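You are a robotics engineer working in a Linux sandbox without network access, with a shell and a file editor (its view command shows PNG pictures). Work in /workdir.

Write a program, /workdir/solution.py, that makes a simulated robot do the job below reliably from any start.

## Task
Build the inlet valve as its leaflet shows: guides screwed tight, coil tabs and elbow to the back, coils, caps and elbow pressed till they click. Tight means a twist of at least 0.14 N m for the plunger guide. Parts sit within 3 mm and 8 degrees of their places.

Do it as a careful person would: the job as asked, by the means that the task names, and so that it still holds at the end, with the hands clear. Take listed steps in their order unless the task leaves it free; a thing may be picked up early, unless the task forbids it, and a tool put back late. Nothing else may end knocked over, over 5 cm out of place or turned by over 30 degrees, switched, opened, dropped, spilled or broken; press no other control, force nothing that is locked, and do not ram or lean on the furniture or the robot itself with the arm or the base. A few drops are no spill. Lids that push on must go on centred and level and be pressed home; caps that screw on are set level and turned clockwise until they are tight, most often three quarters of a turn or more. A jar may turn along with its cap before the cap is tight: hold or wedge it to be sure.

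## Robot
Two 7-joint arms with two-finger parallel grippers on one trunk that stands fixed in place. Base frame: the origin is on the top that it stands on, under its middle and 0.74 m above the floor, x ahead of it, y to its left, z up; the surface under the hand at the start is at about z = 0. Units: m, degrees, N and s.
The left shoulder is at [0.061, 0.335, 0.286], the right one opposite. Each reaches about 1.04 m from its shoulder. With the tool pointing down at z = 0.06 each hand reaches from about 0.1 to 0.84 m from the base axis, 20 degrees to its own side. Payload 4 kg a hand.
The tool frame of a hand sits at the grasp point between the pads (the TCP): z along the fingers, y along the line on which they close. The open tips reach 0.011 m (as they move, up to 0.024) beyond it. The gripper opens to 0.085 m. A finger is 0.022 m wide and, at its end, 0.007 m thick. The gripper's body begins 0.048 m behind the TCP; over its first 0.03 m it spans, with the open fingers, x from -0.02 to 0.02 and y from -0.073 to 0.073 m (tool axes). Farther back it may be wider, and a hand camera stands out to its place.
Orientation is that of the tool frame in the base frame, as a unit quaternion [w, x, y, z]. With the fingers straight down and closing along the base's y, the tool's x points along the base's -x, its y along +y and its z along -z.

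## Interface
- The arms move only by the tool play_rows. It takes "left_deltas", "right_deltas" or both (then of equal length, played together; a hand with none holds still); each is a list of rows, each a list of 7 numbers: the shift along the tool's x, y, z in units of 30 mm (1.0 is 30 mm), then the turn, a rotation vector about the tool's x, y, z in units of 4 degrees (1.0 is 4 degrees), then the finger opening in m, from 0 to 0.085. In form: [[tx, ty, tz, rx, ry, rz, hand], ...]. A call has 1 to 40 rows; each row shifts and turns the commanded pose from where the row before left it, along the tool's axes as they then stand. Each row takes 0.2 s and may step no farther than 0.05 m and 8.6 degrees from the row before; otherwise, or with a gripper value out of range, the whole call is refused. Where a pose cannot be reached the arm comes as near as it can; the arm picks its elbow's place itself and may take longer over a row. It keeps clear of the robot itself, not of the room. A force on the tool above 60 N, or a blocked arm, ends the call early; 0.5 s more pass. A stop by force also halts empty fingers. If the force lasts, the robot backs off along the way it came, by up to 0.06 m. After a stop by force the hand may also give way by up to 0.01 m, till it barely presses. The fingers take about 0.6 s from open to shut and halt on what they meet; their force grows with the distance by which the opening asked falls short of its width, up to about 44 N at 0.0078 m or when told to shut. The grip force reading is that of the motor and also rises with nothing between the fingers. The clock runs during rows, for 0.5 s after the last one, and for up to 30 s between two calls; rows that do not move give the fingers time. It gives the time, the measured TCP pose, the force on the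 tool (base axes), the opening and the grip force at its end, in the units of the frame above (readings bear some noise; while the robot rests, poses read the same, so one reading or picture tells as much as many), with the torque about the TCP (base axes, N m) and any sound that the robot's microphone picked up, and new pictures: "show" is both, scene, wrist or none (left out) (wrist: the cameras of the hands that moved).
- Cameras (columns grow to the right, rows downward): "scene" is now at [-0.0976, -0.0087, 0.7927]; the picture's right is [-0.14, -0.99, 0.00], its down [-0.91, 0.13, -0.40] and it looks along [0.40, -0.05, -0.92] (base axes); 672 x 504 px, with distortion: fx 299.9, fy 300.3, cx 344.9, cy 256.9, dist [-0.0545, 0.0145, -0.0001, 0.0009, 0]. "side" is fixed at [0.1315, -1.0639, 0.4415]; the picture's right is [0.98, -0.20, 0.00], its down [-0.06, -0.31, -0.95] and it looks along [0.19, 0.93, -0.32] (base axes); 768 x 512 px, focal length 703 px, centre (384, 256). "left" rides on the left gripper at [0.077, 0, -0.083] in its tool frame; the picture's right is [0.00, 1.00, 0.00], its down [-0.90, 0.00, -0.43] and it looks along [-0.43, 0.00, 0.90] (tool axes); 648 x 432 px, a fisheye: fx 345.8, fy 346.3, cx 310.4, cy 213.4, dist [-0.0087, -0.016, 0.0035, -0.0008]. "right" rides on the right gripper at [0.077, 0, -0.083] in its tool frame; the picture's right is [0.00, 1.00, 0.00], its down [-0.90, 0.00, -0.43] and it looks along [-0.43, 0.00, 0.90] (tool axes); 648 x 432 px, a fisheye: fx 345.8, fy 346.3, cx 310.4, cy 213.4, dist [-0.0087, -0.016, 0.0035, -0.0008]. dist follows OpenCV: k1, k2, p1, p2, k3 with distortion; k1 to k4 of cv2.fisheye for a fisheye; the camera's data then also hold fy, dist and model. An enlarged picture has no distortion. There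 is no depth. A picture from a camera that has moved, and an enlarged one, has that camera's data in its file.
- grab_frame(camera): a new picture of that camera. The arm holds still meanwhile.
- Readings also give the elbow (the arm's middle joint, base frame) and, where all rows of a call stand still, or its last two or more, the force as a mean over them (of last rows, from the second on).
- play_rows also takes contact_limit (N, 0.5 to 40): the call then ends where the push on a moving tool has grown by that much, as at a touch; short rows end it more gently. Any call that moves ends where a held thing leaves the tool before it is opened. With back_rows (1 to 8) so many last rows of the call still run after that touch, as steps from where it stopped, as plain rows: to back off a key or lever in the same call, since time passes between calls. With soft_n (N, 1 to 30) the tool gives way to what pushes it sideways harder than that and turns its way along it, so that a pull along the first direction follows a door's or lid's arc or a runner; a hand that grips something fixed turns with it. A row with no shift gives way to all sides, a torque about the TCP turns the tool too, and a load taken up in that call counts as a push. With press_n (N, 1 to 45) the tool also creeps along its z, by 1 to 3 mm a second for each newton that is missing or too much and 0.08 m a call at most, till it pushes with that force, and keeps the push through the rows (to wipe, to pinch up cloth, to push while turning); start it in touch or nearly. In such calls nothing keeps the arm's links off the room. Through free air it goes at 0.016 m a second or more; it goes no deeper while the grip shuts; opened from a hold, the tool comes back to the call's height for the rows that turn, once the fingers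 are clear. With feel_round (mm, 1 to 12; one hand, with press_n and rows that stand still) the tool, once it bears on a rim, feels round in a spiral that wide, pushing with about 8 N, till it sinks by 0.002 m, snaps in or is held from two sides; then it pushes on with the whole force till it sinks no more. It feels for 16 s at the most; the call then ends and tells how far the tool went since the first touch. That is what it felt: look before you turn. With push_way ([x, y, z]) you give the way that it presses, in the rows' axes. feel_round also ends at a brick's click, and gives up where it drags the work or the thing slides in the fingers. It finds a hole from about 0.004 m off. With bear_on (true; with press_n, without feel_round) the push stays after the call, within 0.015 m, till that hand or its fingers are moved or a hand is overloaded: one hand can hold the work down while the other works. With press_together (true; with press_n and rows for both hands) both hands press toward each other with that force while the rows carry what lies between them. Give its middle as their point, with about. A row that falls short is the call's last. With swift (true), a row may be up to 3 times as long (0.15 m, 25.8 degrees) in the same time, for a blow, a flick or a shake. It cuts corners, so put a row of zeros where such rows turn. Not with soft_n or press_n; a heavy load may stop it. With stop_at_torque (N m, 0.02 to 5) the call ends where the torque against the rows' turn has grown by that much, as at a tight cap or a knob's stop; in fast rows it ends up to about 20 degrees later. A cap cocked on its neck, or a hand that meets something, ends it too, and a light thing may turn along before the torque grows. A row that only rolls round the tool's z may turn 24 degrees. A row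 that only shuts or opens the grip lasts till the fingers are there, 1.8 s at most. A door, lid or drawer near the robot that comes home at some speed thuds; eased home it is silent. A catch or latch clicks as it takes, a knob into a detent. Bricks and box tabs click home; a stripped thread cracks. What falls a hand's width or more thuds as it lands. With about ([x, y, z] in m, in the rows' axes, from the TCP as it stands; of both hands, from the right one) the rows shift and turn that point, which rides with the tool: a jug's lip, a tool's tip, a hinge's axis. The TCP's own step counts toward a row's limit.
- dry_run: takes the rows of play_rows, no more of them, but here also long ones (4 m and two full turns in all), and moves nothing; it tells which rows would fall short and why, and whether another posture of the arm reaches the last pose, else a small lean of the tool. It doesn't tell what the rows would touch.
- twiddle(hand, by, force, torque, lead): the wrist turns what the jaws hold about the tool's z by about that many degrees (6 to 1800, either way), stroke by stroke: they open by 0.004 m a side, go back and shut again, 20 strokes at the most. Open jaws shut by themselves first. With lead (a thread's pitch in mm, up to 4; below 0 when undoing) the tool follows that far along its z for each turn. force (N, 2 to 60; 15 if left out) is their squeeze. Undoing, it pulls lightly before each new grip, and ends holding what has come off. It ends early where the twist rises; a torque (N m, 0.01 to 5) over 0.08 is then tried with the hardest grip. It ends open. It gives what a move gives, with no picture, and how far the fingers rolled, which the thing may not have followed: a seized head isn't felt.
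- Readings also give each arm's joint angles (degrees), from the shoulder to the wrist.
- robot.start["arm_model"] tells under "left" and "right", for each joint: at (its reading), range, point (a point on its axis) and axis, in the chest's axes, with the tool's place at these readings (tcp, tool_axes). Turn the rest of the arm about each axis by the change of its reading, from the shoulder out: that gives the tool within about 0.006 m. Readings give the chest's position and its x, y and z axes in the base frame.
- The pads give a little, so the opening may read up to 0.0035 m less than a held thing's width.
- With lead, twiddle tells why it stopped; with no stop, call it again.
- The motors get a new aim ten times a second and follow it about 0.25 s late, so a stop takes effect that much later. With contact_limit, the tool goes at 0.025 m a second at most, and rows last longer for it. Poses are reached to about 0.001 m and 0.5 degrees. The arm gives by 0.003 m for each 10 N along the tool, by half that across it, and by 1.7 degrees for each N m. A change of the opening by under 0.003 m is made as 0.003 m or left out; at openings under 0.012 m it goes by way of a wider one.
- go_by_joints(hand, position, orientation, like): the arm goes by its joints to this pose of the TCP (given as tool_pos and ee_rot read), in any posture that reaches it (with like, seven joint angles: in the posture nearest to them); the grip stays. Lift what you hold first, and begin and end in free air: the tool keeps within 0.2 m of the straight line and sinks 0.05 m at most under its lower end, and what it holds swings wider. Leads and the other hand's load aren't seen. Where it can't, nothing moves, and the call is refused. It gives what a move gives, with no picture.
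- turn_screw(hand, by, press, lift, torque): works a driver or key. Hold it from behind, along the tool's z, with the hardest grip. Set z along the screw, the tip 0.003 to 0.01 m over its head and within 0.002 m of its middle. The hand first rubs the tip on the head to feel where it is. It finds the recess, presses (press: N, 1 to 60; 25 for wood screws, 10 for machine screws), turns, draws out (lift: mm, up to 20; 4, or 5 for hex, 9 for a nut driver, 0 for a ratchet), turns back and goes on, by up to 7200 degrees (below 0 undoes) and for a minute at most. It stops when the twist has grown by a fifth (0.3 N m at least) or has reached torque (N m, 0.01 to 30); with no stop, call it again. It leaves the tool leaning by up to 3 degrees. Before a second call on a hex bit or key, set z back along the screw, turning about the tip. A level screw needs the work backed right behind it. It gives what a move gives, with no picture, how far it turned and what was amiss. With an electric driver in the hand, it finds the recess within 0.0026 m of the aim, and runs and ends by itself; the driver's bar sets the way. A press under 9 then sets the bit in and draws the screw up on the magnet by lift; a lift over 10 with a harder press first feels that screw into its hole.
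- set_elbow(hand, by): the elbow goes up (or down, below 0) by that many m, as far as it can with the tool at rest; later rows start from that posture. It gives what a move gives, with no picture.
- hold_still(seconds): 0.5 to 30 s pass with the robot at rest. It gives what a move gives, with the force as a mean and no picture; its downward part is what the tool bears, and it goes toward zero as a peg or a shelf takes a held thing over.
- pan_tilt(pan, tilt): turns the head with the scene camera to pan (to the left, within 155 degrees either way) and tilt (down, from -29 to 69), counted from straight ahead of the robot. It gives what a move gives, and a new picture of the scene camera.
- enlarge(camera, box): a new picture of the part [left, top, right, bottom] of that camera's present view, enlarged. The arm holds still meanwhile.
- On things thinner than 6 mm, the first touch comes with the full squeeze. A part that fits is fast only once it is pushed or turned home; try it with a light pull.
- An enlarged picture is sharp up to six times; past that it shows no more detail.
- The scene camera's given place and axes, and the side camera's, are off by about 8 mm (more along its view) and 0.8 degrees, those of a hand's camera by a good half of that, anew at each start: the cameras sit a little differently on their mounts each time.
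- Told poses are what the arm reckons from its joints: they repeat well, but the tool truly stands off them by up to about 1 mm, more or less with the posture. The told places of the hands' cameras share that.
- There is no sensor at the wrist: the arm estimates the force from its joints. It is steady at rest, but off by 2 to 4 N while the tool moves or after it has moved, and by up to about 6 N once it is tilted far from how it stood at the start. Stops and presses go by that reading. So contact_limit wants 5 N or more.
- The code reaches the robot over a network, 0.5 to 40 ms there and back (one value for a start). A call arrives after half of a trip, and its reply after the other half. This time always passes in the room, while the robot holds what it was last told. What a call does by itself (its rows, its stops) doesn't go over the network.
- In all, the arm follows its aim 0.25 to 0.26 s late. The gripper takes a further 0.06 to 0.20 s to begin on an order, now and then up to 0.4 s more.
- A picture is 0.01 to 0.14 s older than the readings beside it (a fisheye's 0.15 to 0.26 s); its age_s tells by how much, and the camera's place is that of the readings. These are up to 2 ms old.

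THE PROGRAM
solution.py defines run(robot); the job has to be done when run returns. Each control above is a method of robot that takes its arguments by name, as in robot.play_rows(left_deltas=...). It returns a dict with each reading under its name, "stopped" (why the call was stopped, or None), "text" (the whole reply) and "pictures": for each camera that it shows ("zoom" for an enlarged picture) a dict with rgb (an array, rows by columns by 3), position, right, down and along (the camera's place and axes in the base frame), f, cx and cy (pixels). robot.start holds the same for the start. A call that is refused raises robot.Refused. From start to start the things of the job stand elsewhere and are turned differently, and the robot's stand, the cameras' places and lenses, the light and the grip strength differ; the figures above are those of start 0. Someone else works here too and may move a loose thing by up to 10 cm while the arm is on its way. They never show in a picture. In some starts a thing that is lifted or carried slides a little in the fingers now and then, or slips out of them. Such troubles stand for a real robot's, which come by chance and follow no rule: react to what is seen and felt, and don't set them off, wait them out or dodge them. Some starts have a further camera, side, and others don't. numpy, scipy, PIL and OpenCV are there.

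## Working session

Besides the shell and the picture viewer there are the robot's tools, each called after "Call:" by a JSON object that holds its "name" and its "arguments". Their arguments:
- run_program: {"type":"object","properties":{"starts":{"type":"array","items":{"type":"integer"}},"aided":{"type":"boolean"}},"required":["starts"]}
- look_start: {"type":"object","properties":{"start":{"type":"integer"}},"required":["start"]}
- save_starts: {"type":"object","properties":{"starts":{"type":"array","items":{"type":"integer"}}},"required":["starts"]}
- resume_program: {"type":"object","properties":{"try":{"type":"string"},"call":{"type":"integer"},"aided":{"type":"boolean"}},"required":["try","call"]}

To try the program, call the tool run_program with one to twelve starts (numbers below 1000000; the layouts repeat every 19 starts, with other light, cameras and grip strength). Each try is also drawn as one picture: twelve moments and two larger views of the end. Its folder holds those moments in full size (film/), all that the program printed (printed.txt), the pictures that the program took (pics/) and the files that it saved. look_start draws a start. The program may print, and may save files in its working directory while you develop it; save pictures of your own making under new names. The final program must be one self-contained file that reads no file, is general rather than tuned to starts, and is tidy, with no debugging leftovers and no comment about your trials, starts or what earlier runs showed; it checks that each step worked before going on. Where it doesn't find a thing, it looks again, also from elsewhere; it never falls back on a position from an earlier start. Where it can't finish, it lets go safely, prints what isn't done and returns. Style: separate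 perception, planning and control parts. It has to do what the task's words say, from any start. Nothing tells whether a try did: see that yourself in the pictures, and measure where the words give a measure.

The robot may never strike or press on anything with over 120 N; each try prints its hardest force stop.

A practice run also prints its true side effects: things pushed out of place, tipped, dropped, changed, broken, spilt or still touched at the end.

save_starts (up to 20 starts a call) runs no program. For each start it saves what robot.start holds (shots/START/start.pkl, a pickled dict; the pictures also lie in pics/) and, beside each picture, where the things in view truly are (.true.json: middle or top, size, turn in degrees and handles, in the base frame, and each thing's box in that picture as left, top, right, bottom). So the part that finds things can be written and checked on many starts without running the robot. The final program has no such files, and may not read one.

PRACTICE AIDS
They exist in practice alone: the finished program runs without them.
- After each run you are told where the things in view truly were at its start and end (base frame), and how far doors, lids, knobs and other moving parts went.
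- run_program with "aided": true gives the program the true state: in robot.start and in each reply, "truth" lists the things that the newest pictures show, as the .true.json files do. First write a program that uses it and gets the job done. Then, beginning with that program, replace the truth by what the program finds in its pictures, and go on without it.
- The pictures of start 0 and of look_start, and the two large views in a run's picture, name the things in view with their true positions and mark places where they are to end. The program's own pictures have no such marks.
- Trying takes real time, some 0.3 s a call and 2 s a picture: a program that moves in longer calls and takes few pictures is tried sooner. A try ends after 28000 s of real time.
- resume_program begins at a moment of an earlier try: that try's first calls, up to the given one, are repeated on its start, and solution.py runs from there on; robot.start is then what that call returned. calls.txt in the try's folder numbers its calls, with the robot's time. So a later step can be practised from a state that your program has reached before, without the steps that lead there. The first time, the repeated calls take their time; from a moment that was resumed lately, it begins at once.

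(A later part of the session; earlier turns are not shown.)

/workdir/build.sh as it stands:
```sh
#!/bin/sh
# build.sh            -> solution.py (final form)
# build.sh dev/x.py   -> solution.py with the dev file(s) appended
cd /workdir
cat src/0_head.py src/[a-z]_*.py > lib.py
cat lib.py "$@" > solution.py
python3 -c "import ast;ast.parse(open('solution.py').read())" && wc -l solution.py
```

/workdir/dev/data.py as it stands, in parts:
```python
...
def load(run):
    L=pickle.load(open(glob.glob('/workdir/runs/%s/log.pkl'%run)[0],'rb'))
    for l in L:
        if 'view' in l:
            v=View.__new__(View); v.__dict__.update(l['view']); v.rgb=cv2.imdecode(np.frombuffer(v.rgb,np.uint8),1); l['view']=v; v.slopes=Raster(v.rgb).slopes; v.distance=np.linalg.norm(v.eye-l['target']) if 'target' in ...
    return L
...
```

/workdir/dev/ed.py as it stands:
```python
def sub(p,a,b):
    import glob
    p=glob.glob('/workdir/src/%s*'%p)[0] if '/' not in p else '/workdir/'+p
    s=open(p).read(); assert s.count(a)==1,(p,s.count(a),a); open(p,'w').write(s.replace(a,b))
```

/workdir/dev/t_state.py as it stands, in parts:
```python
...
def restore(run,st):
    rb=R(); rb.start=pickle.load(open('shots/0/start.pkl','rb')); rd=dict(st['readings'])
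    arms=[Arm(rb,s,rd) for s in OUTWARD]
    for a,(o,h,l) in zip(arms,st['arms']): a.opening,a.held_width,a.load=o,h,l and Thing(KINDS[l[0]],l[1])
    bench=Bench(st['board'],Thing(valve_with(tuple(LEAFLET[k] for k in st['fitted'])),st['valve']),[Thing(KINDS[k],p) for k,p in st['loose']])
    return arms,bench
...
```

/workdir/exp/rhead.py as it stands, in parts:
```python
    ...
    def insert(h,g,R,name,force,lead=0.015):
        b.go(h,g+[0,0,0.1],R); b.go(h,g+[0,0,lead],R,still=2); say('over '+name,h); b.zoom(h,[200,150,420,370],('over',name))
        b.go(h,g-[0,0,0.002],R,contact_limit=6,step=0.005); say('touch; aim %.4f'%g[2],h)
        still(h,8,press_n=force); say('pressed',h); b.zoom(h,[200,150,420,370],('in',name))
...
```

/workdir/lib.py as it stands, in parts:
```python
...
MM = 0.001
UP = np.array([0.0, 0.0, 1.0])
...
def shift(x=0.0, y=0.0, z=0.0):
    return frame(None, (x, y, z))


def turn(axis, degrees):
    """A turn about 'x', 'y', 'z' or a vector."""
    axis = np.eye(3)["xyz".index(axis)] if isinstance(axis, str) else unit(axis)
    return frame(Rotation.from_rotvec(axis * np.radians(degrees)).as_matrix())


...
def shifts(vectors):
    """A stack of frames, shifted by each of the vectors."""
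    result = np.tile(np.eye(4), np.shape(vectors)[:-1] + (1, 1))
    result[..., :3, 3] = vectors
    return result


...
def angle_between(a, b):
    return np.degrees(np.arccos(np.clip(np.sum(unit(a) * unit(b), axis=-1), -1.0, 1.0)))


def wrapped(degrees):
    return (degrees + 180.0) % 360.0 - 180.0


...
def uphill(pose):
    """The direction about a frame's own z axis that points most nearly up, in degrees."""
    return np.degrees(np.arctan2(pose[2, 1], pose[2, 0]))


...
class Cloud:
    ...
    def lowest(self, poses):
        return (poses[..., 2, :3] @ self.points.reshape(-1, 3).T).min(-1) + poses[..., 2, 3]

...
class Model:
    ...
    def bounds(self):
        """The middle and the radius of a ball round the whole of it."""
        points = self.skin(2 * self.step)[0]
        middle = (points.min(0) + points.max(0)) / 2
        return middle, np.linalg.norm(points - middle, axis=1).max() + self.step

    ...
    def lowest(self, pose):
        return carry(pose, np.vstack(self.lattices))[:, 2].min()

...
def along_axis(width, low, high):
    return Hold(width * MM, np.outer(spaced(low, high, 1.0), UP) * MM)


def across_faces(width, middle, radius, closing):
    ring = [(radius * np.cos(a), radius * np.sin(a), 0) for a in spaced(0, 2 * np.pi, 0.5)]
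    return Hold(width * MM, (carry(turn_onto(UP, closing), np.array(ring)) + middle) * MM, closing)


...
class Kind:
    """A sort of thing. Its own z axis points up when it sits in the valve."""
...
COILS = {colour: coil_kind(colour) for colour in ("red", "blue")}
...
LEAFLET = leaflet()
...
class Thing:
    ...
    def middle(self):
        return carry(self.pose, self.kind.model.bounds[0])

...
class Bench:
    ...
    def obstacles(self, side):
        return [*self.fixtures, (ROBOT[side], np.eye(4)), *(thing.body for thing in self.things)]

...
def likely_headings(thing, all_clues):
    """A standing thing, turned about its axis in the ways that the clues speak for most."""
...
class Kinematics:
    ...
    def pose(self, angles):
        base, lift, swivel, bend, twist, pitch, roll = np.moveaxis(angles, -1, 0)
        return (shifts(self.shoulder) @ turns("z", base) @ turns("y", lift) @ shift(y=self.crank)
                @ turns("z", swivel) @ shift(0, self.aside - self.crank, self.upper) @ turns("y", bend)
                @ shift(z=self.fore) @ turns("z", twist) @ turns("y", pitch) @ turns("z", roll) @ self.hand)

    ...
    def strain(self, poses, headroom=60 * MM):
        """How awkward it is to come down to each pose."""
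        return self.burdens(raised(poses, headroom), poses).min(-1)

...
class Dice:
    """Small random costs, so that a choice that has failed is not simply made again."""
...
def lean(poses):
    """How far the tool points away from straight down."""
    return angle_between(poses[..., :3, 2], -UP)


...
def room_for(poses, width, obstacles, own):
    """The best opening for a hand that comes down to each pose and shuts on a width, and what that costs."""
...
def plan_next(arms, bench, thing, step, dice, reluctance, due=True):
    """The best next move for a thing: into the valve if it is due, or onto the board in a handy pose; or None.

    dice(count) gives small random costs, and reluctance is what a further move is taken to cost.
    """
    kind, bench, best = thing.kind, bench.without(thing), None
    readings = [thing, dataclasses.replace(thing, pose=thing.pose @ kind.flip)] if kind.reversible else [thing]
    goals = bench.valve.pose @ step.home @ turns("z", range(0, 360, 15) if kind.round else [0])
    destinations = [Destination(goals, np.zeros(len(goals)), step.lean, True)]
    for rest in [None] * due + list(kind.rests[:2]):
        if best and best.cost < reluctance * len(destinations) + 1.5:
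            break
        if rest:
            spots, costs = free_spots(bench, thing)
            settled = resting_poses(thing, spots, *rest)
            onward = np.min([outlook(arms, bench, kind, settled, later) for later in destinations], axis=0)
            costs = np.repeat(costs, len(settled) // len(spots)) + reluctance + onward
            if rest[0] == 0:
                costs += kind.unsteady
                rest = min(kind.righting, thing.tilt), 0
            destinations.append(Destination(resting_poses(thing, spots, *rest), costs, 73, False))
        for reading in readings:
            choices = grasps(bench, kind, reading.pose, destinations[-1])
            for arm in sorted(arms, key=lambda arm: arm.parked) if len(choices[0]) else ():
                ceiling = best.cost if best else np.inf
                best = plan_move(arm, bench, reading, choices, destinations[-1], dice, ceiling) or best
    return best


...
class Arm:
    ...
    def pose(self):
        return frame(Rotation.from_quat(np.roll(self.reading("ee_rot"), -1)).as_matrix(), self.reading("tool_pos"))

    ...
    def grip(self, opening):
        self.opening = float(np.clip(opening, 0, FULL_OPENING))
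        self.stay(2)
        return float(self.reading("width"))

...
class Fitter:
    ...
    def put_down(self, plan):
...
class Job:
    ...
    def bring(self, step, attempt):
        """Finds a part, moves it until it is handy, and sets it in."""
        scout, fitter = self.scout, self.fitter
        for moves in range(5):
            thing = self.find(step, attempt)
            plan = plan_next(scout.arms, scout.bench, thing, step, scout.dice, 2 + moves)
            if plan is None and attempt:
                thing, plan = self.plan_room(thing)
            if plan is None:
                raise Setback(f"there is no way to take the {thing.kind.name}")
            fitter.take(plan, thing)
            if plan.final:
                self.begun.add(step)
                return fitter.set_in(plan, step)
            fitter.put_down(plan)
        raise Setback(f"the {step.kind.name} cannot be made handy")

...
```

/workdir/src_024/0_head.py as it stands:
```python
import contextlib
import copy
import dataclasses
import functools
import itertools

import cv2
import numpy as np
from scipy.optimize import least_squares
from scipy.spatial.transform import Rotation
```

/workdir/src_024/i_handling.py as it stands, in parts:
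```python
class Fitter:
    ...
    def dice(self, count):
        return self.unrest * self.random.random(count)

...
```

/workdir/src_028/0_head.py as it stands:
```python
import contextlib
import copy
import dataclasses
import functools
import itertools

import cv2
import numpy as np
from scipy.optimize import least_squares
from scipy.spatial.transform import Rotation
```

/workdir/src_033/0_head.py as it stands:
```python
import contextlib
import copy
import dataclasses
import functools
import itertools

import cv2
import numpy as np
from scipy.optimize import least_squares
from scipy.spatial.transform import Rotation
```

```bash
cd /workdir; cat > /tmp/e.py <<'EOF'
import sys; sys.path.insert(0,'/workdir/dev')
from ed import sub
sub('b_', '''    rests = [(0, 0), *itertools.product((90, 45, 135), (-65, 65)), (45, 0), (45, 180), (90, 180), (180, 0)]
    return Kind(f"{colour} coil", model, colour, tuple(rests), (along_axis(32, 0, 32),), False, 32 * MM,
                press_opening=18 * MM, side_width=32 * MM)''',
'''    rests = ((0, 0), (90, 180), (90, -120), (90, 120), *itertools.product((90, 45, 135), (-65, 65)), (45, 0),
             (45, 180), (180, 0))
    holds = along_axis(32, 0, 32), across_faces(32, (0, 0, 16), 9.5, (0, 0, 1))
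    return Kind(f"{colour} coil", model, colour, rests, holds, False, 32 * MM, press_opening=18 * MM,
                side_width=32 * MM)''')
sub('f_plans', '''    for rest in [None] * due + list(kind.rests[:2]):
''', '''    rests = [*kind.rests[:2], *[(thing.tilt, 180 - uphill(thing.pose))] * (thing.tilt > 5 and not kind.round)]
    for rest in [None] * due + rests:
''')
sub('d_studying', '''                     for start in (likely_headings(guess, all_clues)[:2] if standing else [guess])),
                    key=lambda thing: thing.support)''', '''                     for start in likely_headings(guess, all_clues)[:2]), key=lambda thing: thing.support)''')
sub('d_studying', '''"""A standing thing, turned about its axis''', '''"""A thing, turned about its axis''')
EOF
python3 /tmp/e.py; sh build.sh dev/rec.py
cat > dev/t_coil.py <<'EOF'
import sys; sys.path.insert(0,'dev')
from t_state import *
st=[s for s in pickle.load(open('runs/034_start129/states.pkl','rb')) if 'handy' in s['m']][0]
arms,bench=restore(None,st)
K=COILS['red']; step=[s for s in LEAFLET if s.kind is K][0]
others=[t for t in bench.loose if t.kind is not K]
def lying(x,y,yaw,tilt,spin,z):
    p=turn('z',yaw)@turn('y',tilt)@turn('z',spin)@shifts(-K.model.bounds[0]); return shift(x,y,z-K.model.lowest(p))@p
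L=load('034_start129'); p0=L[119]['fits'][0][1]
cases=[p0,[t for t in bench.loose if t.kind is K][0].pose]+[lying(x,y,yaw,t,s,.011) for x,y,yaw,t,s in [(.3,-.28,0,90,65),(.3,-.28,90,90,-65),(.4,.15,200,90,65),(.4,.15,270,90,104),(.22,.15,30,180,0),(.42,-.25,130,90,-104)]]
for p in cases:
    print('CASE',p[:3,3],angle_between(p[:3,2],UP).round(),wrapped(180-uphill(p)).round())
    for moves in range(6):
        th=Thing(K,p); bench.loose=others+[th]; t0=time.time()
        pl=plan_next(arms,bench,th,step,Dice(),2+moves)
        if pl is None: print('  none'); break
        p=pl.goal
        print('  %s final %s lean %.0f/%.0f cost %.1f open %.0f goal %s tilt %.0f spin %.0f grip %s closing %s  %.1fs'%(pl.arm.side,pl.final,lean(th.pose@pl.grip),lean(p@pl.grip),pl.cost,pl.opening*1e3,p[:3,3].round(3),angle_between(p[:3,2],UP),wrapped(180-uphill(p)),(pl.grip[:3,3]*1e3).round(),pl.grip[:3,1].round(1),time.time()-t0))
        if pl.final: break
EOF
python3 dev/t_coil.py
```

```text
2625 solution.py
CASE [ 0.1578 -0.3107  0.016 ] 90.0 -74.0
  right final False lean 37/37 cost 17.5 open 48 goal [0.238 0.137 0.027] tilt 90 spin -74 grip [-11. -19.  -2.] closing [-0.9  0.5  0. ]  5.9s
  right final False lean 4/4 cost 13.7 open 48 goal [0.377 0.163 0.027] tilt 90 spin -74 grip [ -4. -11.  16.] closing [ 0.  0. -1.]  2.5s
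  right final False lean 46/60 cost 13.2 open 48 goal [0.456 0.139 0.027] tilt 90 spin -180 grip [  8. -14.  16.] closing [ 0.  0. -1.]  0.9s
  right final False lean 40/50 cost 6.5 open 48 goal [0.419 0.147 0.011] tilt 0 spin -180 grip [12. -0. 28.] closing [-0. -1.  0.]  0.5sTraceback (most recent call last):
  File "/workdir/dev/t_coil.py", line 15, in <module>
    pl=plan_next(arms,bench,th,step,Dice(),2+moves)
  File "/workdir/lib.py", line 1798, in plan_next
    rests = [*kind.rests[:2], *[(thing.tilt, 180 - uphill(thing.pose))] * (thing.tilt > 5 and not kind.round)]
                               ~~~~~~~~~~~~~~~~~~~~~~~~~~~~~~~~~~~~~~~~~^~~~~~~~~~~~~~~~~~~~~~~~~~~~~~~~~~~~~
TypeError: can't multiply sequence by non-int of type 'numpy.bool'
```

```bash
cd /workdir; cat > /tmp/e.py <<'EOF'
import sys; sys.path.insert(0,'/workdir/dev')
from ed import sub
sub('f_plans', '''    rests = [*kind.rests[:2], *[(thing.tilt, 180 - uphill(thing.pose))] * (thing.tilt > 5 and not kind.round)]
''', '''    rests = list(kind.rests[:2])
    if thing.tilt > 5 and not kind.round:
        rests.append((thing.tilt, 180 - uphill(thing.pose)))
''')
EOF
python3 /tmp/e.py; sh build.sh dev/rec.py; python3 dev/t_coil.py; cat src/e_kinematics.py src/f_planning.py
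```

```text
2627 solution.py
CASE [ 0.1578 -0.3107  0.016 ] 90.0 -74.0
  right final False lean 37/37 cost 17.5 open 48 goal [0.238 0.137 0.027] tilt 90 spin -74 grip [-11. -19.  -2.] closing [-0.9  0.5  0. ]  6.1s
  right final False lean 4/4 cost 13.7 open 48 goal [0.377 0.163 0.027] tilt 90 spin -74 grip [ -4. -11.  16.] closing [ 0.  0. -1.]  2.7s
  right final False lean 46/60 cost 13.2 open 48 goal [0.456 0.139 0.027] tilt 90 spin -180 grip [  8. -14.  16.] closing [ 0.  0. -1.]  1.1s
  right final False lean 40/50 cost 6.5 open 48 goal [0.419 0.147 0.011] tilt 0 spin -180 grip [12. -0. 28.] closing [-0. -1.  0.]  0.5s
  left final True lean 0/0 cost 0.2 open 48 goal [ 0.285 -0.046  0.071] tilt 0 spin -180 grip [ 0.  0. 31.] closing [-0. -1.  0.]  0.2s
CASE [ 0.2875 -0.269   0.029 ] 90.0 -65.0
  left final False lean 34/70 cost 7.5 open 48 goal [ 0.379 -0.293  0.011] tilt 0 spin -180 grip [-17. -13.  28.] closing [ 0.6 -0.8  0. ]  2.9s
  right final True lean 0/0 cost 0.2 open 48 goal [ 0.285 -0.046  0.071] tilt 0 spin -180 grip [ 0.  0. 31.] closing [0. 1. 0.]  0.3s
CASE [ 0.284  -0.2873  0.029 ] 90.0 65.0
  right final False lean 34/70 cost 8.7 open 42 goal [ 0.433 -0.339  0.011] tilt 0 spin -180 grip [-16.  12.  32.] closing [-0.6 -0.8  0. ]  4.0s
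  right final True lean 0/0 cost 0.1 open 48 goal [ 0.285 -0.046  0.071] tilt 0 spin -180 grip [ 0.  0. 31.] closing [-0.5 -0.9  0. ]  0.2s
CASE [ 0.2927 -0.296   0.029 ] 90.0 -65.0
  left final False lean 34/70 cost 8.8 open 48 goal [ 0.379 -0.293  0.011] tilt 0 spin -180 grip [-17. -13.  28.] closing [ 0.6 -0.8  0. ]  2.8s
  right final True lean 0/0 cost 0.2 open 48 goal [ 0.285 -0.046  0.071] tilt 0 spin -180 grip [ 0.  0. 31.] closing [0. 1. 0.]  0.3s
CASE [0.4126 0.1623 0.029 ] 90.0 65.0
  right final False lean 34/70 cost 8.4 open 42 goal [0.404 0.132 0.011] tilt 0 spin -180 grip [-16.  12.  32.] closing [-0.6 -0.8  0. ]  2.7s
  left final True lean 0/0 cost 0.3 open 48 goal [ 0.285 -0.046  0.071] tilt 0 spin -180 grip [ 0.  0. 31.] closing [0. 1. 0.]  0.2s
CASE [0.3922 0.166  0.027 ] 90.0 104.0
  left final False lean 6/70 cost 11.3 open 48 goal [0.456 0.199 0.027] tilt 90 spin -180 grip [10. 10. 16.] closing [0. 0. 1.]  3.2s
  right final False lean 40/50 cost 4.4 open 48 goal [0.336 0.186 0.011] tilt 0 spin -180 grip [12. -0. 28.] closing [-0. -1.  0.]  0.6s
  right final True lean 0/0 cost 0.2 open 48 goal [ 0.285 -0.046  0.071] tilt 0 spin -180 grip [ 0.  0. 31.] closing [0. 1. 0.]  0.3s
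CASE [0.2269 0.154  0.043 ] 180.0 0.0
  right final False lean 0/0 cost 8.6 open 48 goal [0.447 0.141 0.043] tilt 180 spin 0 grip [-0. -0.  6.] closing [-0.5  0.9  0. ]  1.9s
  left final False lean 60/30 cost 8.7 open 48 goal [0.372 0.189 0.027] tilt 90 spin -180 grip [14. -0.  8.] closing [-0. -1.  0.]  0.7s
  right final False lean 40/50 cost 5.5 open 48 goal [0.296 0.206 0.011] tilt 0 spin -180 grip [12. -0. 28.] closing [-0. -1.  0.]  0.5s
  right final True lean 0/0 cost 0.2 open 48 goal [ 0.285 -0.046  0.071] tilt 0 spin -180 grip [ 0.  0. 31.] closing [0. 1. 0.]  0.3s
CASE [ 0.4243 -0.2673  0.027 ] 90.0 -104.0
  right final False lean 1/1 cost 12.0 open 48 goal [ 0.367 -0.298  0.027] tilt 90 spin -104 grip [  3. -10.  16.] closing [ 0.  0. -1.]  3.0s
  left final False lean 36/40 cost 10.3 open 48 goal [ 0.352 -0.295  0.027] tilt 90 spin -180 grip [ 11. -10.  16.] closing [ 0.  0. -1.]  0.9s
  left final False lean 40/50 cost 5.6 open 48 goal [ 0.428 -0.324  0.011] tilt 0 spin -180 grip [12. -0. 28.] closing [-0. -1.  0.]  0.5s
  right final True lean 0/0 cost 0.4 open 48 goal [ 0.285 -0.046  0.071] tilt 0 spin -180 grip [ 0.  0. 31.] closing [0.5 0.9 0. ]  0.2s


# ======================================================================================
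# Planning: what the arms can reach, what is in the way, and routes
# ======================================================================================

class Kinematics:
    """An arm's joints and its tool's pose. Angles count in degrees about +z and +y in turn."""

    def __init__(self, model, chest):
        move, points, axes = chest, [], []
        for at, point, axis in zip(model["at"], np.array(model["point"]), np.array(model["axis"])):
            points.append(carry(move, point))
            axes.append(move[:3, :3] @ axis)
            move = move @ shifts(point) @ turn(axis, -at) @ shifts(-point)
        tool = move @ frame(np.array(model["tool_axes"]).T, model["tcp"])
        self.signs = np.sign(np.array(axes)[:, 1:].sum(1))
        self.shoulder = np.array([*points[0][:2], points[1][2]])
        self.upper, self.fore = points[3][2] - points[1][2], points[5][2] - points[3][2]
        self.aside, self.crank = points[5][1] - points[0][1], points[2][1] - points[0][1]
        self.hand = shifts(-points[5]) @ tool

    def pose(self, angles):
        base, lift, swivel, bend, twist, pitch, roll = np.moveaxis(angles, -1, 0)
        return (shifts(self.shoulder) @ turns("z", base) @ turns("y", lift) @ shift(y=self.crank)
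                @ turns("z", swivel) @ shift(0, self.aside - self.crank, self.upper) @ turns("y", bend)
                @ shift(z=self.fore) @ turns("z", twist) @ turns("y", pitch) @ turns("z", roll) @ self.hand)

    def postures(self, poses):
        """The angles for each pose with the elbow straight up, and the wrist folded one way and the other."""
        wrists = poses @ inverse(self.hand)
        x, y, z = np.moveaxis(wrists[..., :3, 3] - self.shoulder, -1, 0)
        out = np.sqrt(np.maximum(x * x + y * y - self.aside ** 2, 1e-6))
        base = np.degrees(np.arctan2(y, x) - np.arctan2(self.aside, out))
        cosine = (out * out + z * z - self.upper ** 2 - self.fore ** 2) / (2 * self.upper * self.fore)
        bend = np.arccos(np.clip(cosine, -1, 1))
        lift = np.arctan2(out, z) - np.arctan2(self.fore * np.sin(bend), self.upper + self.fore * np.cos(bend))
        rest = turns("y", -np.degrees(lift + bend)) @ turns("z", -base) @ wrists
        twist = np.degrees(np.arctan2(rest[..., 1, 2], rest[..., 0, 2]))
        pitch = np.degrees(np.arccos(np.clip(rest[..., 2, 2], -1, 1)))
        roll = np.degrees(np.arctan2(rest[..., 2, 1], -rest[..., 2, 0]))
        arm = [base, np.degrees(lift), 0 * base, np.degrees(bend)]
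        return np.stack([np.stack(arm + [twist, pitch, roll], -1),
                         np.stack(arm + [wrapped(twist + 180), -pitch, wrapped(roll + 180)], -1)], -2)

    def off_pole(self, angles):
        """How near the arm comes to the head's pole, seen from above."""
        base, lift, _, bend = np.moveaxis(np.radians(angles[..., :4]), -1, 0)
        way = np.stack([np.cos(base), np.sin(base)], -1)
        out = np.clip(-way @ self.shoulder[:2], 0, np.abs(self.upper * np.sin(lift) + self.fore * np.sin(lift + bend)))
        return np.linalg.norm(self.shoulder[:2] + out[..., None] * way, axis=-1)

    def awkwardness(self, angles):
        """About 0 for an easy posture, 1 and more near the joints' ends, infinite beyond them."""
        base, _, _, bend, twist, pitch, roll = np.moveaxis(np.abs(angles), -1, 0)
        elbow_out = self.upper * np.sin(np.radians(angles[..., :2])).prod(-1) * np.sign(self.shoulder[1])
        near = np.stack([ramp(base, 70, 120), ramp(bend, 132, 143), ramp(bend, 55, 15), ramp(twist, 80, 165),
                         ramp(pitch, 98, 114), ramp(roll, 130, 168), ramp(elbow_out, 0.14, 0.22),
                         ramp(self.off_pole(angles), 0.132, 0.1)])
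        return np.where(near.max(0) < 1, 2 * (near ** 2).sum(0) + 0.5 * ramp(pitch, 20, 0), np.inf)

    def burdens(self, *poses):
        """For each way of folding the wrist, how awkward it is to go through a few poses in turn."""
        postures = self.postures(np.stack(poses))
        costs, jumps = self.awkwardness(postures), np.abs(np.diff(postures, axis=0)).max((0, -1), initial=0) > 90
        return np.maximum(costs[-1], np.minimum(costs.max(0) + 8 * jumps, 8))

    def strain(self, poses, headroom=60 * MM):
        """How awkward it is to come down to each pose."""
        return self.burdens(raised(poses, headroom), poses).min(-1)

    def postures_after(self, first, *poses):
        """The angles for a pose from which the arm can go on through the others, the handiest first."""
        postures = self.postures(poses[0])
        costs = np.minimum(self.burdens(*poses), 20) + np.abs(postures - first).sum(1) / 200
        return [postures[i] for i in np.argsort(costs) if costs[i] < costs.min() + 4]

    def way(self, first, last, cleared):
        """Postures that lead from one to another in short hops, the last among them.

        The wrist's joints turn evenly, and the tool goes round the shoulder; cleared(poses) lifts it where needed.
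        """
        shares = np.linspace(0, 1, 2 + int(np.abs(last - first).max() / 40))[1:-1, None]
        ends = self.pose(np.array([first, last]))[:, :3, 3] - self.shoulder
        polar = np.stack([np.hypot(ends[:, 0], ends[:, 1]), np.arctan2(ends[:, 1], ends[:, 0]), ends[:, 2]], 1)
        out, around, up = (polar[0] + shares * (polar[1] - polar[0])).T
        angles = first + shares * (last - first)
        for _ in range(10):
            poses = self.pose(angles)
            poses[:, :3, 3] = self.shoulder + np.stack([out * np.cos(around), out * np.sin(around), up], 1)
            angles[:, :4] += 0.5 * (self.postures(cleared(poses))[:, 0, :4] - angles[:, :4])
        return [*angles, last]


class Dice:
    """Small random costs, so that a choice that has failed is not simply made again."""

    def __init__(self):
        self.random = np.random.default_rng(0)
        self.unrest = 0.0

    def __call__(self, count):
        return self.unrest * self.random.random(count)


@functools.lru_cache(maxsize=None)
def bare_hand(opening_mm):
    return Cloud(hand_shape(opening_mm)[1])


def hand_cloud(opening, load=None):
    """Points all over the hand, and over the part that it carries (a Thing in the tool frame)."""
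    if load is None:
        return bare_hand(round(opening / MM))
    return Cloud(np.vstack([hand_shape(round(opening / MM))[1], carry(load.pose, load.kind.model.skin(3 * MM)[0])]))


def lean(poses):
    """How far the tool points away from straight down."""
    return angle_between(poses[..., :3, 2], -UP)


def camera_place(tool):
    return (tool @ CAMERA_ON_TOOL)[..., :3, 3]


def share_hidden(blinds, target, size, eye):
    around = target + size * np.vstack([np.eye(3), -np.eye(3)[:2], np.zeros(3)]) / 2
    return np.mean(np.any([np.zeros(len(around))] + [
        model.hides(carry(inverse(pose), around), carry(inverse(pose), eye)) for model, pose in blinds], axis=0))


def vantage(arm, bench, target, distance, slant, seen_from, dice, size=20 * MM):
    """A tool pose from which the hand camera sees the target beside the fingers, and its cost.

    slant is the wanted angle between the line of sight and the vertical; seen_from lists the
    places of earlier views, which the new one should differ from.
    """
    spot = carry(CAMERA_ON_TOOL, distance * turn("x", 12)[:3, 2])
    own_slant = angle_between(spot - CAMERA_ON_TOOL[:3, 3], UP)
    headings, slants = (grid.ravel() for grid in np.meshgrid(range(0, 360, 15), slant + np.arange(-24, 25, 12)))
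    poses = shifts(target) @ turns("z", headings) @ turns("y", own_slant - slants) @ TOOL_DOWN @ shifts(-spot)
    eyes = camera_place(poses)
    cost = arm.kinematics.strain(poses, 0) + np.abs(slants - slant) / 20 + 2 * ramp(poses[:, 0, 3], 0.14, 0.04)
    cost += angle_between(poses[:, :3, 0], arm.pose[:3, 0]) / 200 + dice(len(poses))
    for eye in seen_from:
        cost += 3 * ramp(angle_between(eyes - target, eye - target), 40, 0)
    cost[arm.cloud.clearance(poses, bench.obstacles(arm.side)) < 12 * MM] = np.inf
    tried, blinds = np.argsort(cost)[:16], bench.blinds(target, size)
    cost = cost[tried] + [3 * share_hidden(blinds, target, size, eye) for eye in eyes[tried]]
    return poses[tried[cost.argmin()]], cost.min()


def keeps_clear(cloud, poses, obstacles, room=12 * MM):
    """Whether the hand keeps this room to each obstacle, or about as much as it has at the ends of the poses."""
    return all(gaps.min() >= min(room, gaps[0] - 1.5 * MM, gaps[-1] - 1.5 * MM)
               for gaps in (cloud.clearance(poses, [obstacle]) for obstacle in obstacles))


def routes(arm, bench, goals, floor, roundabout, leeway):
    """Free ways, as lists of postures, to a pose that is clear of a floor and leads on down through the goals.

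    leeway is how far the hand may cut into the margin round the robot's own body.
    """
    kinematics, cloud, first = arm.kinematics, arm.cloud, arm.angles

    def cleared(poses):
        return shifts(np.maximum(floor - cloud.lowest(poses), 0)[..., None] * UP) @ poses

    def stops(last):
        yield [last]
        if not roundabout:
            return
        middle = (first + last) / 2
        for x, y in ((0.32, 0.05), (0.3, -0.1), (0.38, 0.2), (0.42, -0.15)):
            upright = kinematics.postures(cleared(shift(x, y * OUTWARD[arm.side]) @ TOOL_DOWN))[0]
            yield [np.array([*upright[:6], middle[6]]), last]
        yield [np.array([middle[0] / 2, -20, 0, 120, *middle[4:]]), last]

    for chain in itertools.chain(*zip(*map(stops, kinematics.postures_after(first, cleared(goals[0]), *goals)))):
        way = [first]
        for stop in chain:
            way += kinematics.way(way[-1], stop, cleared)
        angles = np.vstack([np.linspace(a, b, 2 + int(np.abs(b - a).max() / 2)) for a, b in zip(way, way[1:])])
        poses = kinematics.pose(angles)
        if (angles[:, 3].max() < max(140, first[3], way[-1][3]) + 1
                and cloud.clearance(poses, [thing.body for thing in bench.things]).min() > 12 * MM
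                and keeps_clear(cloud, poses, bench.fixtures)
                and keeps_clear(cloud, poses, [(ROBOT[arm.side], np.eye(4))], -leeway)):
            yield way[1:]


def stepped(poses, stride, swing):
    """The poses after the first, with enough more between them to keep each step small."""
    result = []
    for a, b in zip(poses, poses[1:]):
        distance, angle = apart(a, b)
        count = max(1, int(np.ceil(max(distance / stride, angle / swing))))
        result += [between(a, b, (i + 1) / count) for i in range(count)]
    return result
```

```bash
cd /workdir; cat > /tmp/e.py <<'EOF'
import sys; sys.path.insert(0,'/workdir/dev')
from ed import sub
sub('b_', '''    rests = ((0, 0), (90, 180), (90, -120), (90, 120), *itertools.product((90, 45, 135), (-65, 65)), (45, 0),
             (45, 180), (180, 0))''', '''    rests = ((0, 0), (90, 180), (90, -120), (90, 120), *itertools.product((90, 45, 135), (-75, 75)), (45, 0),
             (45, 180), (180, 0))''')
sub('f_plans', '''    rests = list(kind.rests[:2])
    if thing.tilt > 5 and not kind.round:
        rests.append((thing.tilt, 180 - uphill(thing.pose)))
    for rest in [None] * due + rests:
''', '''    stations = [(kind.rests[0], kind.unsteady), (kind.rests[1], 0)]
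    if thing.tilt > 5 and not kind.round:
        stations.append(((thing.tilt, 180 - uphill(thing.pose)), 3))
    for rest, penalty in [(None, 0)] * due + stations:
''')
sub('f_plans', '''            costs = np.repeat(costs, len(settled) // len(spots)) + reluctance + onward
            if rest[0] == 0:
                costs += kind.unsteady
''', '''            costs = np.repeat(costs, len(settled) // len(spots)) + reluctance + penalty + onward
            if rest[0] == 0:
''')
sub('j_job', 'for moves in range(5):', 'for moves in range(6):')
sub('dev/t_coil.py', "[(.3,-.28,0,90,65),(.3,-.28,90,90,-65),(.4,.15,200,90,65),(.4,.15,270,90,104),(.22,.15,30,180,0),(.42,-.25,130,90,-104)]", "[(.3,-.28,0,90,75),(.3,-.28,90,90,-75),(.4,.15,200,90,75),(.4,.15,270,90,104),(.22,.15,30,180,0),(.42,-.25,130,90,-104),(.3,-.28,180,90,-135),(.3,-.28,40,90,165)]")
sub('dev/t_coil.py', "[p0,[t for t in bench.loose if t.kind is K][0].pose]", "[p0,L[127]['fits'][0][1]]")
EOF
python3 /tmp/e.py; sh build.sh dev/rec.py; python3 dev/t_coil.py
```

```text
2626 solution.py
CASE [ 0.1578 -0.3107  0.016 ] 90.0 -74.0
  right final False lean 37/37 cost 20.5 open 48 goal [0.238 0.137 0.027] tilt 90 spin -74 grip [-11. -19.  -2.] closing [-0.9  0.5  0. ]  5.0s
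  right final False lean 4/4 cost 16.7 open 48 goal [0.377 0.163 0.027] tilt 90 spin -74 grip [ -4. -11.  16.] closing [ 0.  0. -1.]  2.1s
  right final False lean 46/60 cost 13.2 open 48 goal [0.456 0.139 0.027] tilt 90 spin -180 grip [  8. -14.  16.] closing [ 0.  0. -1.]  0.8s
  right final False lean 40/50 cost 6.5 open 48 goal [0.419 0.147 0.011] tilt 0 spin -180 grip [12. -0. 28.] closing [-0. -1.  0.]  0.5s
  left final True lean 0/0 cost 0.2 open 48 goal [ 0.285 -0.046  0.071] tilt 0 spin -180 grip [ 0.  0. 31.] closing [-0. -1.  0.]  0.2s
CASE [ 0.2875 -0.2687  0.0271] 90.0 -74.0
  left final False lean 1/1 cost 14.7 open 48 goal [ 0.288 -0.269  0.027] tilt 90 spin -74 grip [ -3. -10.  16.] closing [ 0.  0. -1.]  2.2s
  left final False lean 1/1 cost 16.7 open 48 goal [ 0.288 -0.269  0.027] tilt 90 spin -74 grip [ -3. -10.  16.] closing [ 0.  0. -1.]  2.1s
  left final False lean 1/1 cost 18.7 open 48 goal [ 0.288 -0.269  0.027] tilt 90 spin -74 grip [ -3. -10.  16.] closing [ 0.  0. -1.]  2.1s
  left final False lean 1/1 cost 20.7 open 48 goal [ 0.288 -0.269  0.027] tilt 90 spin -74 grip [ -3. -10.  16.] closing [ 0.  0. -1.]  2.1s
  left final False lean 1/1 cost 22.7 open 48 goal [ 0.288 -0.269  0.027] tilt 90 spin -74 grip [ -3. -10.  16.] closing [ 0.  0. -1.]  2.1s
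  left final False lean 1/1 cost 24.7 open 48 goal [ 0.288 -0.269  0.027] tilt 90 spin -74 grip [ -3. -10.  16.] closing [ 0.  0. -1.]  2.1s
CASE [ 0.284  -0.2877  0.027 ] 90.0 75.0
  left final False lean 60/45 cost 9.7 open 48 goal [ 0.312 -0.292  0.027] tilt 90 spin -180 grip [11. 11. 16.] closing [ 0.  0. -1.]  3.2s
  left final False lean 25/65 cost 5.1 open 48 goal [ 0.296 -0.288  0.011] tilt 0 spin -180 grip [14.  0. 23.] closing [-0.  1.  0.]  0.4s
  left final True lean 0/0 cost 0.2 open 48 goal [ 0.285 -0.046  0.071] tilt 0 spin -180 grip [ 0.  0. 31.] closing [-0. -1.  0.]  0.2s
CASE [ 0.2923 -0.296   0.027 ] 90.0 -75.0
  right final False lean 40/65 cost 11.0 open 48 goal [0.416 0.139 0.027] tilt 90 spin -180 grip [  9. -20.  16.] closing [ 0.  0. -1.]  2.1s
  right final False lean 40/50 cost 4.5 open 48 goal [0.336 0.186 0.011] tilt 0 spin -180 grip [12. -0. 28.] closing [-0. -1.  0.]  0.5s
  right final True lean 0/0 cost 0.2 open 48 goal [ 0.285 -0.046  0.071] tilt 0 spin -180 grip [ 0.  0. 31.] closing [0. 1. 0.]  0.2s
CASE [0.4124 0.1627 0.027 ] 90.0 75.0
  left final False lean 45/60 cost 8.9 open 48 goal [0.455 0.204 0.027] tilt 90 spin -180 grip [ 8. 14. 16.] closing [0. 0. 1.]  2.1s
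  right final False lean 40/50 cost 4.5 open 48 goal [0.336 0.186 0.011] tilt 0 spin -180 grip [12. -0. 28.] closing [-0. -1.  0.]  0.5s
  right final True lean 0/0 cost 0.2 open 48 goal [ 0.285 -0.046  0.071] tilt 0 spin -180 grip [ 0.  0. 31.] closing [0. 1. 0.]  0.2s
CASE [0.3922 0.166  0.027 ] 90.0 104.0
  left final False lean 6/70 cost 11.3 open 48 goal [0.456 0.199 0.027] tilt 90 spin -180 grip [10. 10. 16.] closing [0. 0. 1.]  2.4s
  right final False lean 40/50 cost 4.4 open 48 goal [0.336 0.186 0.011] tilt 0 spin -180 grip [12. -0. 28.] closing [-0. -1.  0.]  0.5s
  right final True lean 0/0 cost 0.2 open 48 goal [ 0.285 -0.046  0.071] tilt 0 spin -180 grip [ 0.  0. 31.] closing [0. 1. 0.]  0.2s
CASE [0.2269 0.154  0.043 ] 180.0 0.0
  right final False lean 20/70 cost 9.9 open 48 goal [0.397 0.203 0.027] tilt 90 spin -180 grip [11.  0.  4.] closing [0. 1. 0.]  1.3s
  left final False lean 25/65 cost 5.0 open 48 goal [0.426 0.224 0.011] tilt 0 spin -180 grip [14.  0. 23.] closing [-0.  1.  0.]  0.5s
  left final True lean 0/0 cost 0.4 open 48 goal [ 0.285 -0.046  0.071] tilt 0 spin -180 grip [ 0.  0. 31.] closing [-0.3  1.   0. ]  0.2s
CASE [ 0.4243 -0.2673  0.027 ] 90.0 -104.0
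  right final False lean 1/1 cost 15.0 open 48 goal [ 0.367 -0.298  0.027] tilt 90 spin -104 grip [  3. -10.  16.] closing [ 0.  0. -1.]  2.4s
  left final False lean 36/40 cost 10.3 open 48 goal [ 0.352 -0.295  0.027] tilt 90 spin -180 grip [ 11. -10.  16.] closing [ 0.  0. -1.]  0.8s
  left final False lean 40/50 cost 5.6 open 48 goal [ 0.428 -0.324  0.011] tilt 0 spin -180 grip [12. -0. 28.] closing [-0. -1.  0.]  0.4s
  right final True lean 0/0 cost 0.4 open 48 goal [ 0.285 -0.046  0.071] tilt 0 spin -180 grip [ 0.  0. 31.] closing [0.5 0.9 0. ]  0.2s
CASE [ 0.316  -0.2857  0.0267] 90.0 -135.0
  left final False lean 45/0 cost 8.0 open 48 goal [ 0.308 -0.295  0.027] tilt 90 spin -180 grip [17.  0. 16.] closing [0. 0. 1.]  2.5s
  left final False lean 50/40 cost 4.7 open 48 goal [ 0.213 -0.304  0.011] tilt 0 spin -180 grip [10. -0. 31.] closing [-0. -1.  0.]  0.4s
  left final True lean 0/0 cost 0.1 open 48 goal [ 0.285 -0.046  0.071] tilt 0 spin -180 grip [ 0.  0. 31.] closing [ 0.3 -1.   0. ]  0.2s
CASE [ 0.2891 -0.2919  0.027 ] 90.0 165.0
  left final False lean 40/50 cost 3.7 open 48 goal [ 0.446 -0.346  0.011] tilt 0 spin -180 grip [11.  3. 31.] closing [ 0.3 -1.   0. ]  0.4s
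  right final True lean 0/0 cost 0.4 open 48 goal [ 0.285 -0.046  0.071] tilt 0 spin -180 grip [ 0.  0. 31.] closing [0. 1. 0.]  0.2s
```

```bash
cd /workdir; cat > /tmp/t.py <<'EOF'
import sys; sys.path.insert(0,'dev')
from t_state import *
st=[s for s in pickle.load(open('runs/034_start129/states.pkl','rb')) if 'handy' in s['m']][0]
arms,bench=restore(None,st)
K=COILS['red']; step=[s for s in LEAFLET if s.kind is K][0]
others=[t for t in bench.loose if t.kind is not K]
L=load('034_start129'); p=L[127]['fits'][0][1]
th=Thing(K,p); bench.loose=others+[th]
pm=lib.plan_move
def pm2(arm,bench,thing,choices,dest,dice,ceiling):
    r=pm(arm,bench,thing,choices,dest,dice,ceiling)
    g,w,c=choices; s=arm.kinematics.strain(thing.pose@g); ok=np.isfinite(s)
    o,e=room_for((thing.pose@g)[ok],w[0],bench.obstacles(arm.side),[(K.model,thing.pose)]) if ok.any() else (0,np.zeros(0))
    print(arm.side,'dest tilt',angle_between(dest.goals[0][:3,2],UP).round(),'n',len(c),'best c',c.min().round(1),'strain',np.sort(s)[:3],'room',e.round(1)[:20],'dest cost',dest.costs.min().round(1),r and r.cost)
    return r
lib.plan_move=pm2
ol=lib.outlook
def ol2(arms,bench,kind,poses,dest):
    r=ol(arms,bench,kind,poses,dest); print('outlook',angle_between(poses[0][:3,2],UP).round(),'->',angle_between(dest.goals[0][:3,2],UP).round(),r.min(), r[:18].round(1)); return r
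lib.outlook=ol2
pl=plan_next(arms,bench,th,step,Dice(),2)
print([(t.kind.name,t.middle.round(3)) for t in bench.things])
EOF
python3 /tmp/t.py
```

```text
outlook 0.0 -> 0.0 0.0 [0.  0.  0.  0.1 0.1 0.1 0.1 0.1 0.1 0.1 0.  0.  0.  0.  0.  0.  0.  0. ]
left dest tilt 0.0 n 8 best c 6.1 strain [0.     2.4828    inf] room [inf inf] dest cost 2.0 None
right dest tilt 0.0 n 8 best c 6.1 strain [0. 0. 0.] room [inf inf inf inf inf inf inf inf] dest cost 2.0 None
outlook 90.0 -> 0.0 inf [inf inf inf inf inf inf inf inf inf inf inf inf inf inf inf inf inf inf]
outlook 90.0 -> 0.0 3.22068347359913 [4.2 3.9 3.4 3.4 3.4 3.4 3.4 3.8 3.8 4.8 5.  5.6 6.3 5.  4.3 4.2 4.2 4.2]
left dest tilt 90.0 n 21 best c 3.3 strain [inf inf inf] room [] dest cost 5.4 None
right dest tilt 90.0 n 21 best c 3.3 strain [inf inf inf] room [] dest cost 5.4 None
outlook 90.0 -> 0.0 inf [inf inf inf inf inf inf inf inf inf inf inf inf inf inf inf inf inf inf]
outlook 90.0 -> 0.0 8.092492246981475 [ 8.1  8.1  8.2  9.5  8.6 10.2  inf  inf  inf  inf  inf  9.2  8.8  8.8  8.8  inf  inf  8.1]
outlook 90.0 -> 90.0 9.039122579679766 [ 9.9  9.2  9.2  inf  inf 12.8  inf  9.2  9.   inf  inf  9.6 11.8  inf  inf  inf  inf  inf]
left dest tilt 90.0 n 161 best c 1.6 strain [0. 0. 0.] room [inf inf inf 1.9 1.1 1.1 0.9 0.2 0.9 1.  1.1 1.6 1.5 1.5 1.2 1.4 1.  0.  0.  1. ] dest cost 13.1 14.724943086380119
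right dest tilt 90.0 n 161 best c 1.6 strain [0. 0. 0.] room [inf inf inf inf inf 1.9 1.1 1.1 0.9 0.2 0.9 1.  1.1 1.6 1.5 1.5 1.2 1.4 inf inf] dest cost 13.1 None
[('screen', array([ 0.33 , -0.197,  0.021])), ('screen', array([0.463, 0.047, 0.021])), ('blue coil', array([ 0.406, -0.05 ,  0.027])), ('blue cap', array([ 0.42 , -0.201,  0.027])), ('red cap', array([0.208, 0.241, 0.028])), ('red coil', array([ 0.3  , -0.281,  0.025])), ('holder', array([0.36 , 0.059, 0.018])), ('holder', array([0.29 , 0.104, 0.015])), ('holder', array([ 0.225, -0.206,  0.015])), ('valve', array([ 0.277, -0.08 ,  0.059]))]
```

```bash
cd /workdir; cat > /tmp/e.py <<'EOF'
import sys; sys.path.insert(0,'/workdir/dev')
from ed import sub
sub('f_plans', '''    best = np.full(len(poses), np.inf)
    for arm in arms if len(costs) else ():
''', '''    for width in set(widths):
        costs[widths == width] += room_for(poses[0] @ grips[widths == width], width, [], [(kind.model, poses[0])])[1]
    best = np.full(len(poses), np.inf)
    for arm in arms if len(costs) else ():
''')
sub('j_job', '''            fitter.put_down(plan)
''', '''            fitter.put_down(plan)
            scout.dice.unrest += 0.3 * moves
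''')
EOF
python3 /tmp/e.py; sh build.sh dev/rec.py; python3 dev/t_coil.py; cat dev/t_plan.py
```

```text
2629 solution.py
CASE [ 0.1578 -0.3107  0.016 ] 90.0 -74.0
  right final False lean 37/37 cost 20.5 open 48 goal [0.238 0.137 0.027] tilt 90 spin -74 grip [-11. -19.  -2.] closing [-0.9  0.5  0. ]  5.8s
  right final False lean 4/4 cost 16.7 open 48 goal [0.377 0.163 0.027] tilt 90 spin -74 grip [ -4. -11.  16.] closing [ 0.  0. -1.]  2.4s
  right final False lean 46/60 cost 13.2 open 48 goal [0.456 0.139 0.027] tilt 90 spin -180 grip [  8. -14.  16.] closing [ 0.  0. -1.]  0.9s
  right final False lean 40/50 cost 6.5 open 48 goal [0.419 0.147 0.011] tilt 0 spin -180 grip [12. -0. 28.] closing [-0. -1.  0.]  0.5s
  left final True lean 0/0 cost 0.2 open 48 goal [ 0.285 -0.046  0.071] tilt 0 spin -180 grip [ 0.  0. 31.] closing [-0. -1.  0.]  0.2s
CASE [ 0.2875 -0.2687  0.0271] 90.0 -74.0
  left final False lean 1/1 cost 14.7 open 48 goal [ 0.288 -0.269  0.027] tilt 90 spin -74 grip [ -3. -10.  16.] closing [ 0.  0. -1.]  2.6s
  left final False lean 1/1 cost 16.7 open 48 goal [ 0.288 -0.269  0.027] tilt 90 spin -74 grip [ -3. -10.  16.] closing [ 0.  0. -1.]  2.5s
  left final False lean 1/1 cost 18.7 open 48 goal [ 0.288 -0.269  0.027] tilt 90 spin -74 grip [ -3. -10.  16.] closing [ 0.  0. -1.]  2.3s
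  left final False lean 1/1 cost 20.7 open 48 goal [ 0.288 -0.269  0.027] tilt 90 spin -74 grip [ -3. -10.  16.] closing [ 0.  0. -1.]  2.3s
  left final False lean 1/1 cost 22.7 open 48 goal [ 0.288 -0.269  0.027] tilt 90 spin -74 grip [ -3. -10.  16.] closing [ 0.  0. -1.]  2.3s
  left final False lean 1/1 cost 24.7 open 48 goal [ 0.288 -0.269  0.027] tilt 90 spin -74 grip [ -3. -10.  16.] closing [ 0.  0. -1.]  2.4s
CASE [ 0.284  -0.2877  0.027 ] 90.0 75.0
  left final False lean 60/45 cost 9.7 open 48 goal [ 0.312 -0.292  0.027] tilt 90 spin -180 grip [11. 11. 16.] closing [ 0.  0. -1.]  3.8s
  left final False lean 25/65 cost 5.1 open 48 goal [ 0.296 -0.288  0.011] tilt 0 spin -180 grip [14.  0. 23.] closing [-0.  1.  0.]  0.6s
  left final True lean 0/0 cost 0.2 open 48 goal [ 0.285 -0.046  0.071] tilt 0 spin -180 grip [ 0.  0. 31.] closing [-0. -1.  0.]  0.2s
CASE [ 0.2923 -0.296   0.027 ] 90.0 -75.0
  right final False lean 40/65 cost 11.0 open 48 goal [0.416 0.139 0.027] tilt 90 spin -180 grip [  9. -20.  16.] closing [ 0.  0. -1.]  2.5s
  right final False lean 40/50 cost 4.5 open 48 goal [0.336 0.186 0.011] tilt 0 spin -180 grip [12. -0. 28.] closing [-0. -1.  0.]  0.6s
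  right final True lean 0/0 cost 0.2 open 48 goal [ 0.285 -0.046  0.071] tilt 0 spin -180 grip [ 0.  0. 31.] closing [0. 1. 0.]  0.2s
CASE [0.4124 0.1627 0.027 ] 90.0 75.0
  left final False lean 45/60 cost 8.9 open 48 goal [0.455 0.204 0.027] tilt 90 spin -180 grip [ 8. 14. 16.] closing [0. 0. 1.]  2.5s
  right final False lean 40/50 cost 4.5 open 48 goal [0.336 0.186 0.011] tilt 0 spin -180 grip [12. -0. 28.] closing [-0. -1.  0.]  0.6s
  right final True lean 0/0 cost 0.2 open 48 goal [ 0.285 -0.046  0.071] tilt 0 spin -180 grip [ 0.  0. 31.] closing [0. 1. 0.]  0.2s
CASE [0.3922 0.166  0.027 ] 90.0 104.0
  left final False lean 6/70 cost 11.3 open 48 goal [0.456 0.199 0.027] tilt 90 spin -180 grip [10. 10. 16.] closing [0. 0. 1.]  2.9s
  right final False lean 40/50 cost 4.4 open 48 goal [0.336 0.186 0.011] tilt 0 spin -180 grip [12. -0. 28.] closing [-0. -1.  0.]  0.6s
  right final True lean 0/0 cost 0.2 open 48 goal [ 0.285 -0.046  0.071] tilt 0 spin -180 grip [ 0.  0. 31.] closing [0. 1. 0.]  0.2s
CASE [0.2269 0.154  0.043 ] 180.0 0.0
  right final False lean 20/70 cost 9.9 open 48 goal [0.397 0.203 0.027] tilt 90 spin -180 grip [11.  0.  4.] closing [0. 1. 0.]  1.6s
  left final False lean 25/65 cost 5.0 open 48 goal [0.426 0.224 0.011] tilt 0 spin -180 grip [14.  0. 23.] closing [-0.  1.  0.]  0.5s
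  left final True lean 0/0 cost 0.4 open 48 goal [ 0.285 -0.046  0.071] tilt 0 spin -180 grip [ 0.  0. 31.] closing [-0.3  1.   0. ]  0.2s
CASE [ 0.4243 -0.2673  0.027 ] 90.0 -104.0
  right final False lean 1/1 cost 15.0 open 48 goal [ 0.367 -0.298  0.027] tilt 90 spin -104 grip [  3. -10.  16.] closing [ 0.  0. -1.]  3.1s
  left final False lean 36/40 cost 10.3 open 48 goal [ 0.352 -0.295  0.027] tilt 90 spin -180 grip [ 11. -10.  16.] closing [ 0.  0. -1.]  0.9s
  left final False lean 40/50 cost 5.6 open 48 goal [ 0.428 -0.324  0.011] tilt 0 spin -180 grip [12. -0. 28.] closing [-0. -1.  0.]  0.5s
  right final True lean 0/0 cost 0.4 open 48 goal [ 0.285 -0.046  0.071] tilt 0 spin -180 grip [ 0.  0. 31.] closing [0.5 0.9 0. ]  0.2s
CASE [ 0.316  -0.2857  0.0267] 90.0 -135.0
  left final False lean 45/0 cost 8.0 open 48 goal [ 0.308 -0.295  0.027] tilt 90 spin -180 grip [17.  0. 16.] closing [0. 0. 1.]  2.9s
  left final False lean 50/40 cost 4.7 open 48 goal [ 0.213 -0.304  0.011] tilt 0 spin -180 grip [10. -0. 31.] closing [-0. -1.  0.]  0.5s
  left final True lean 0/0 cost 0.1 open 48 goal [ 0.285 -0.046  0.071] tilt 0 spin -180 grip [ 0.  0. 31.] closing [ 0.3 -1.   0. ]  0.2s
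CASE [ 0.2891 -0.2919  0.027 ] 90.0 165.0
  left final False lean 40/50 cost 3.7 open 48 goal [ 0.446 -0.346  0.011] tilt 0 spin -180 grip [11.  3. 31.] closing [ 0.3 -1.   0. ]  0.5s
  right final True lean 0/0 cost 0.4 open 48 goal [ 0.285 -0.046  0.071] tilt 0 spin -180 grip [ 0.  0. 31.] closing [0. 1. 0.]  0.2s
import sys; sys.path.insert(0,'dev')
from data import *
class R: pass
KINDS=[VALVE,ELBOW,*COILS.values(),*CAPS.values(),SCREEN,*HOLDERS,GUIDE,DIAPHRAGM,PLUNGER]
rows=pickle.load(open('dev/spots.pkl','rb'))
rb=R(); rb.start=pickle.load(open('shots/0/start.pkl','rb')); rd=dict(rb.start)
arms=[Arm(rb,s,rd) for s in ('left','right')]
def desc(p,th): return '%s%.0f/%.0f%s c%.1f'%(p.arm.side[0],lean(p.thing.pose@p.grip),lean(p.goal@p.grip),'' if p.opening-p.width>.012 else ' o%.0f'%((p.opening-p.width)*1e3),p.cost)
for r in sys.argv[1:] or RUNS:
    T=load(r)[0]['truth']; b=[t for t in T if 'board' in t['name']][0]['centre']; bench=Bench(shift(b[0],b[1])); bench.valve=Thing(VALVE,true_pose([t for t in T if t['name']=='valve body'][0]))
    for t in T:
        if t['name'] in NAMES and t['name']!='valve body':
            c=[x for x in rows if x['run']==r and x['ok'] and x['tc']==t['centre'] and x['kind']!='holder']
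            bench.loose.append(Thing(NAMES[t['name']],true_pose(t) if t['tilt']==0 else max(c,key=lambda x:x['sup']*x['score'])['pose']))
    for h,k in (((.019,.139),0),((-.114,-.123),1),((-.052,.186),0)): bench.loose.append(Thing(HOLDERS[k],shift(b[0]+h[0],b[1]+h[1],.011)))
    out=[]; t0=time.time(); dice=np.zeros
    for i,step in enumerate(LEAFLET):
        bench.valve.kind=valve_with(tuple(LEAFLET[:i])); th=[t for t in bench.loose if t.kind is step.kind][0]; s=step.kind.name[:6]+'(%.0f) '%th.tilt
        for k in range(4):
            p=plan_next(arms,bench,th,step,dice,2+k)
            if not p: s+='FAIL %s'%th.middle.round(3); break
            if p.final: s+=desc(p,th); break
            s+='stage '+desc(p,th)+' -> '; th.pose=p.goal if abs(Thing(th.kind,p.goal).tilt-35)>1 else shift(*p.goal[:2,3],.011)
        bench.loose.remove(th)
        if not p or p.cost>3.2 or s.count('stage')>(th.kind is GUIDE) or lean(th.pose@p.grip)>4 or any(float(x.split()[0])>6.5 for x in s.split(' c')[1:] if x[0].isdigit()): out.append(s)
    print(r,round(time.time()-t0,1),' | '.join(out))
```

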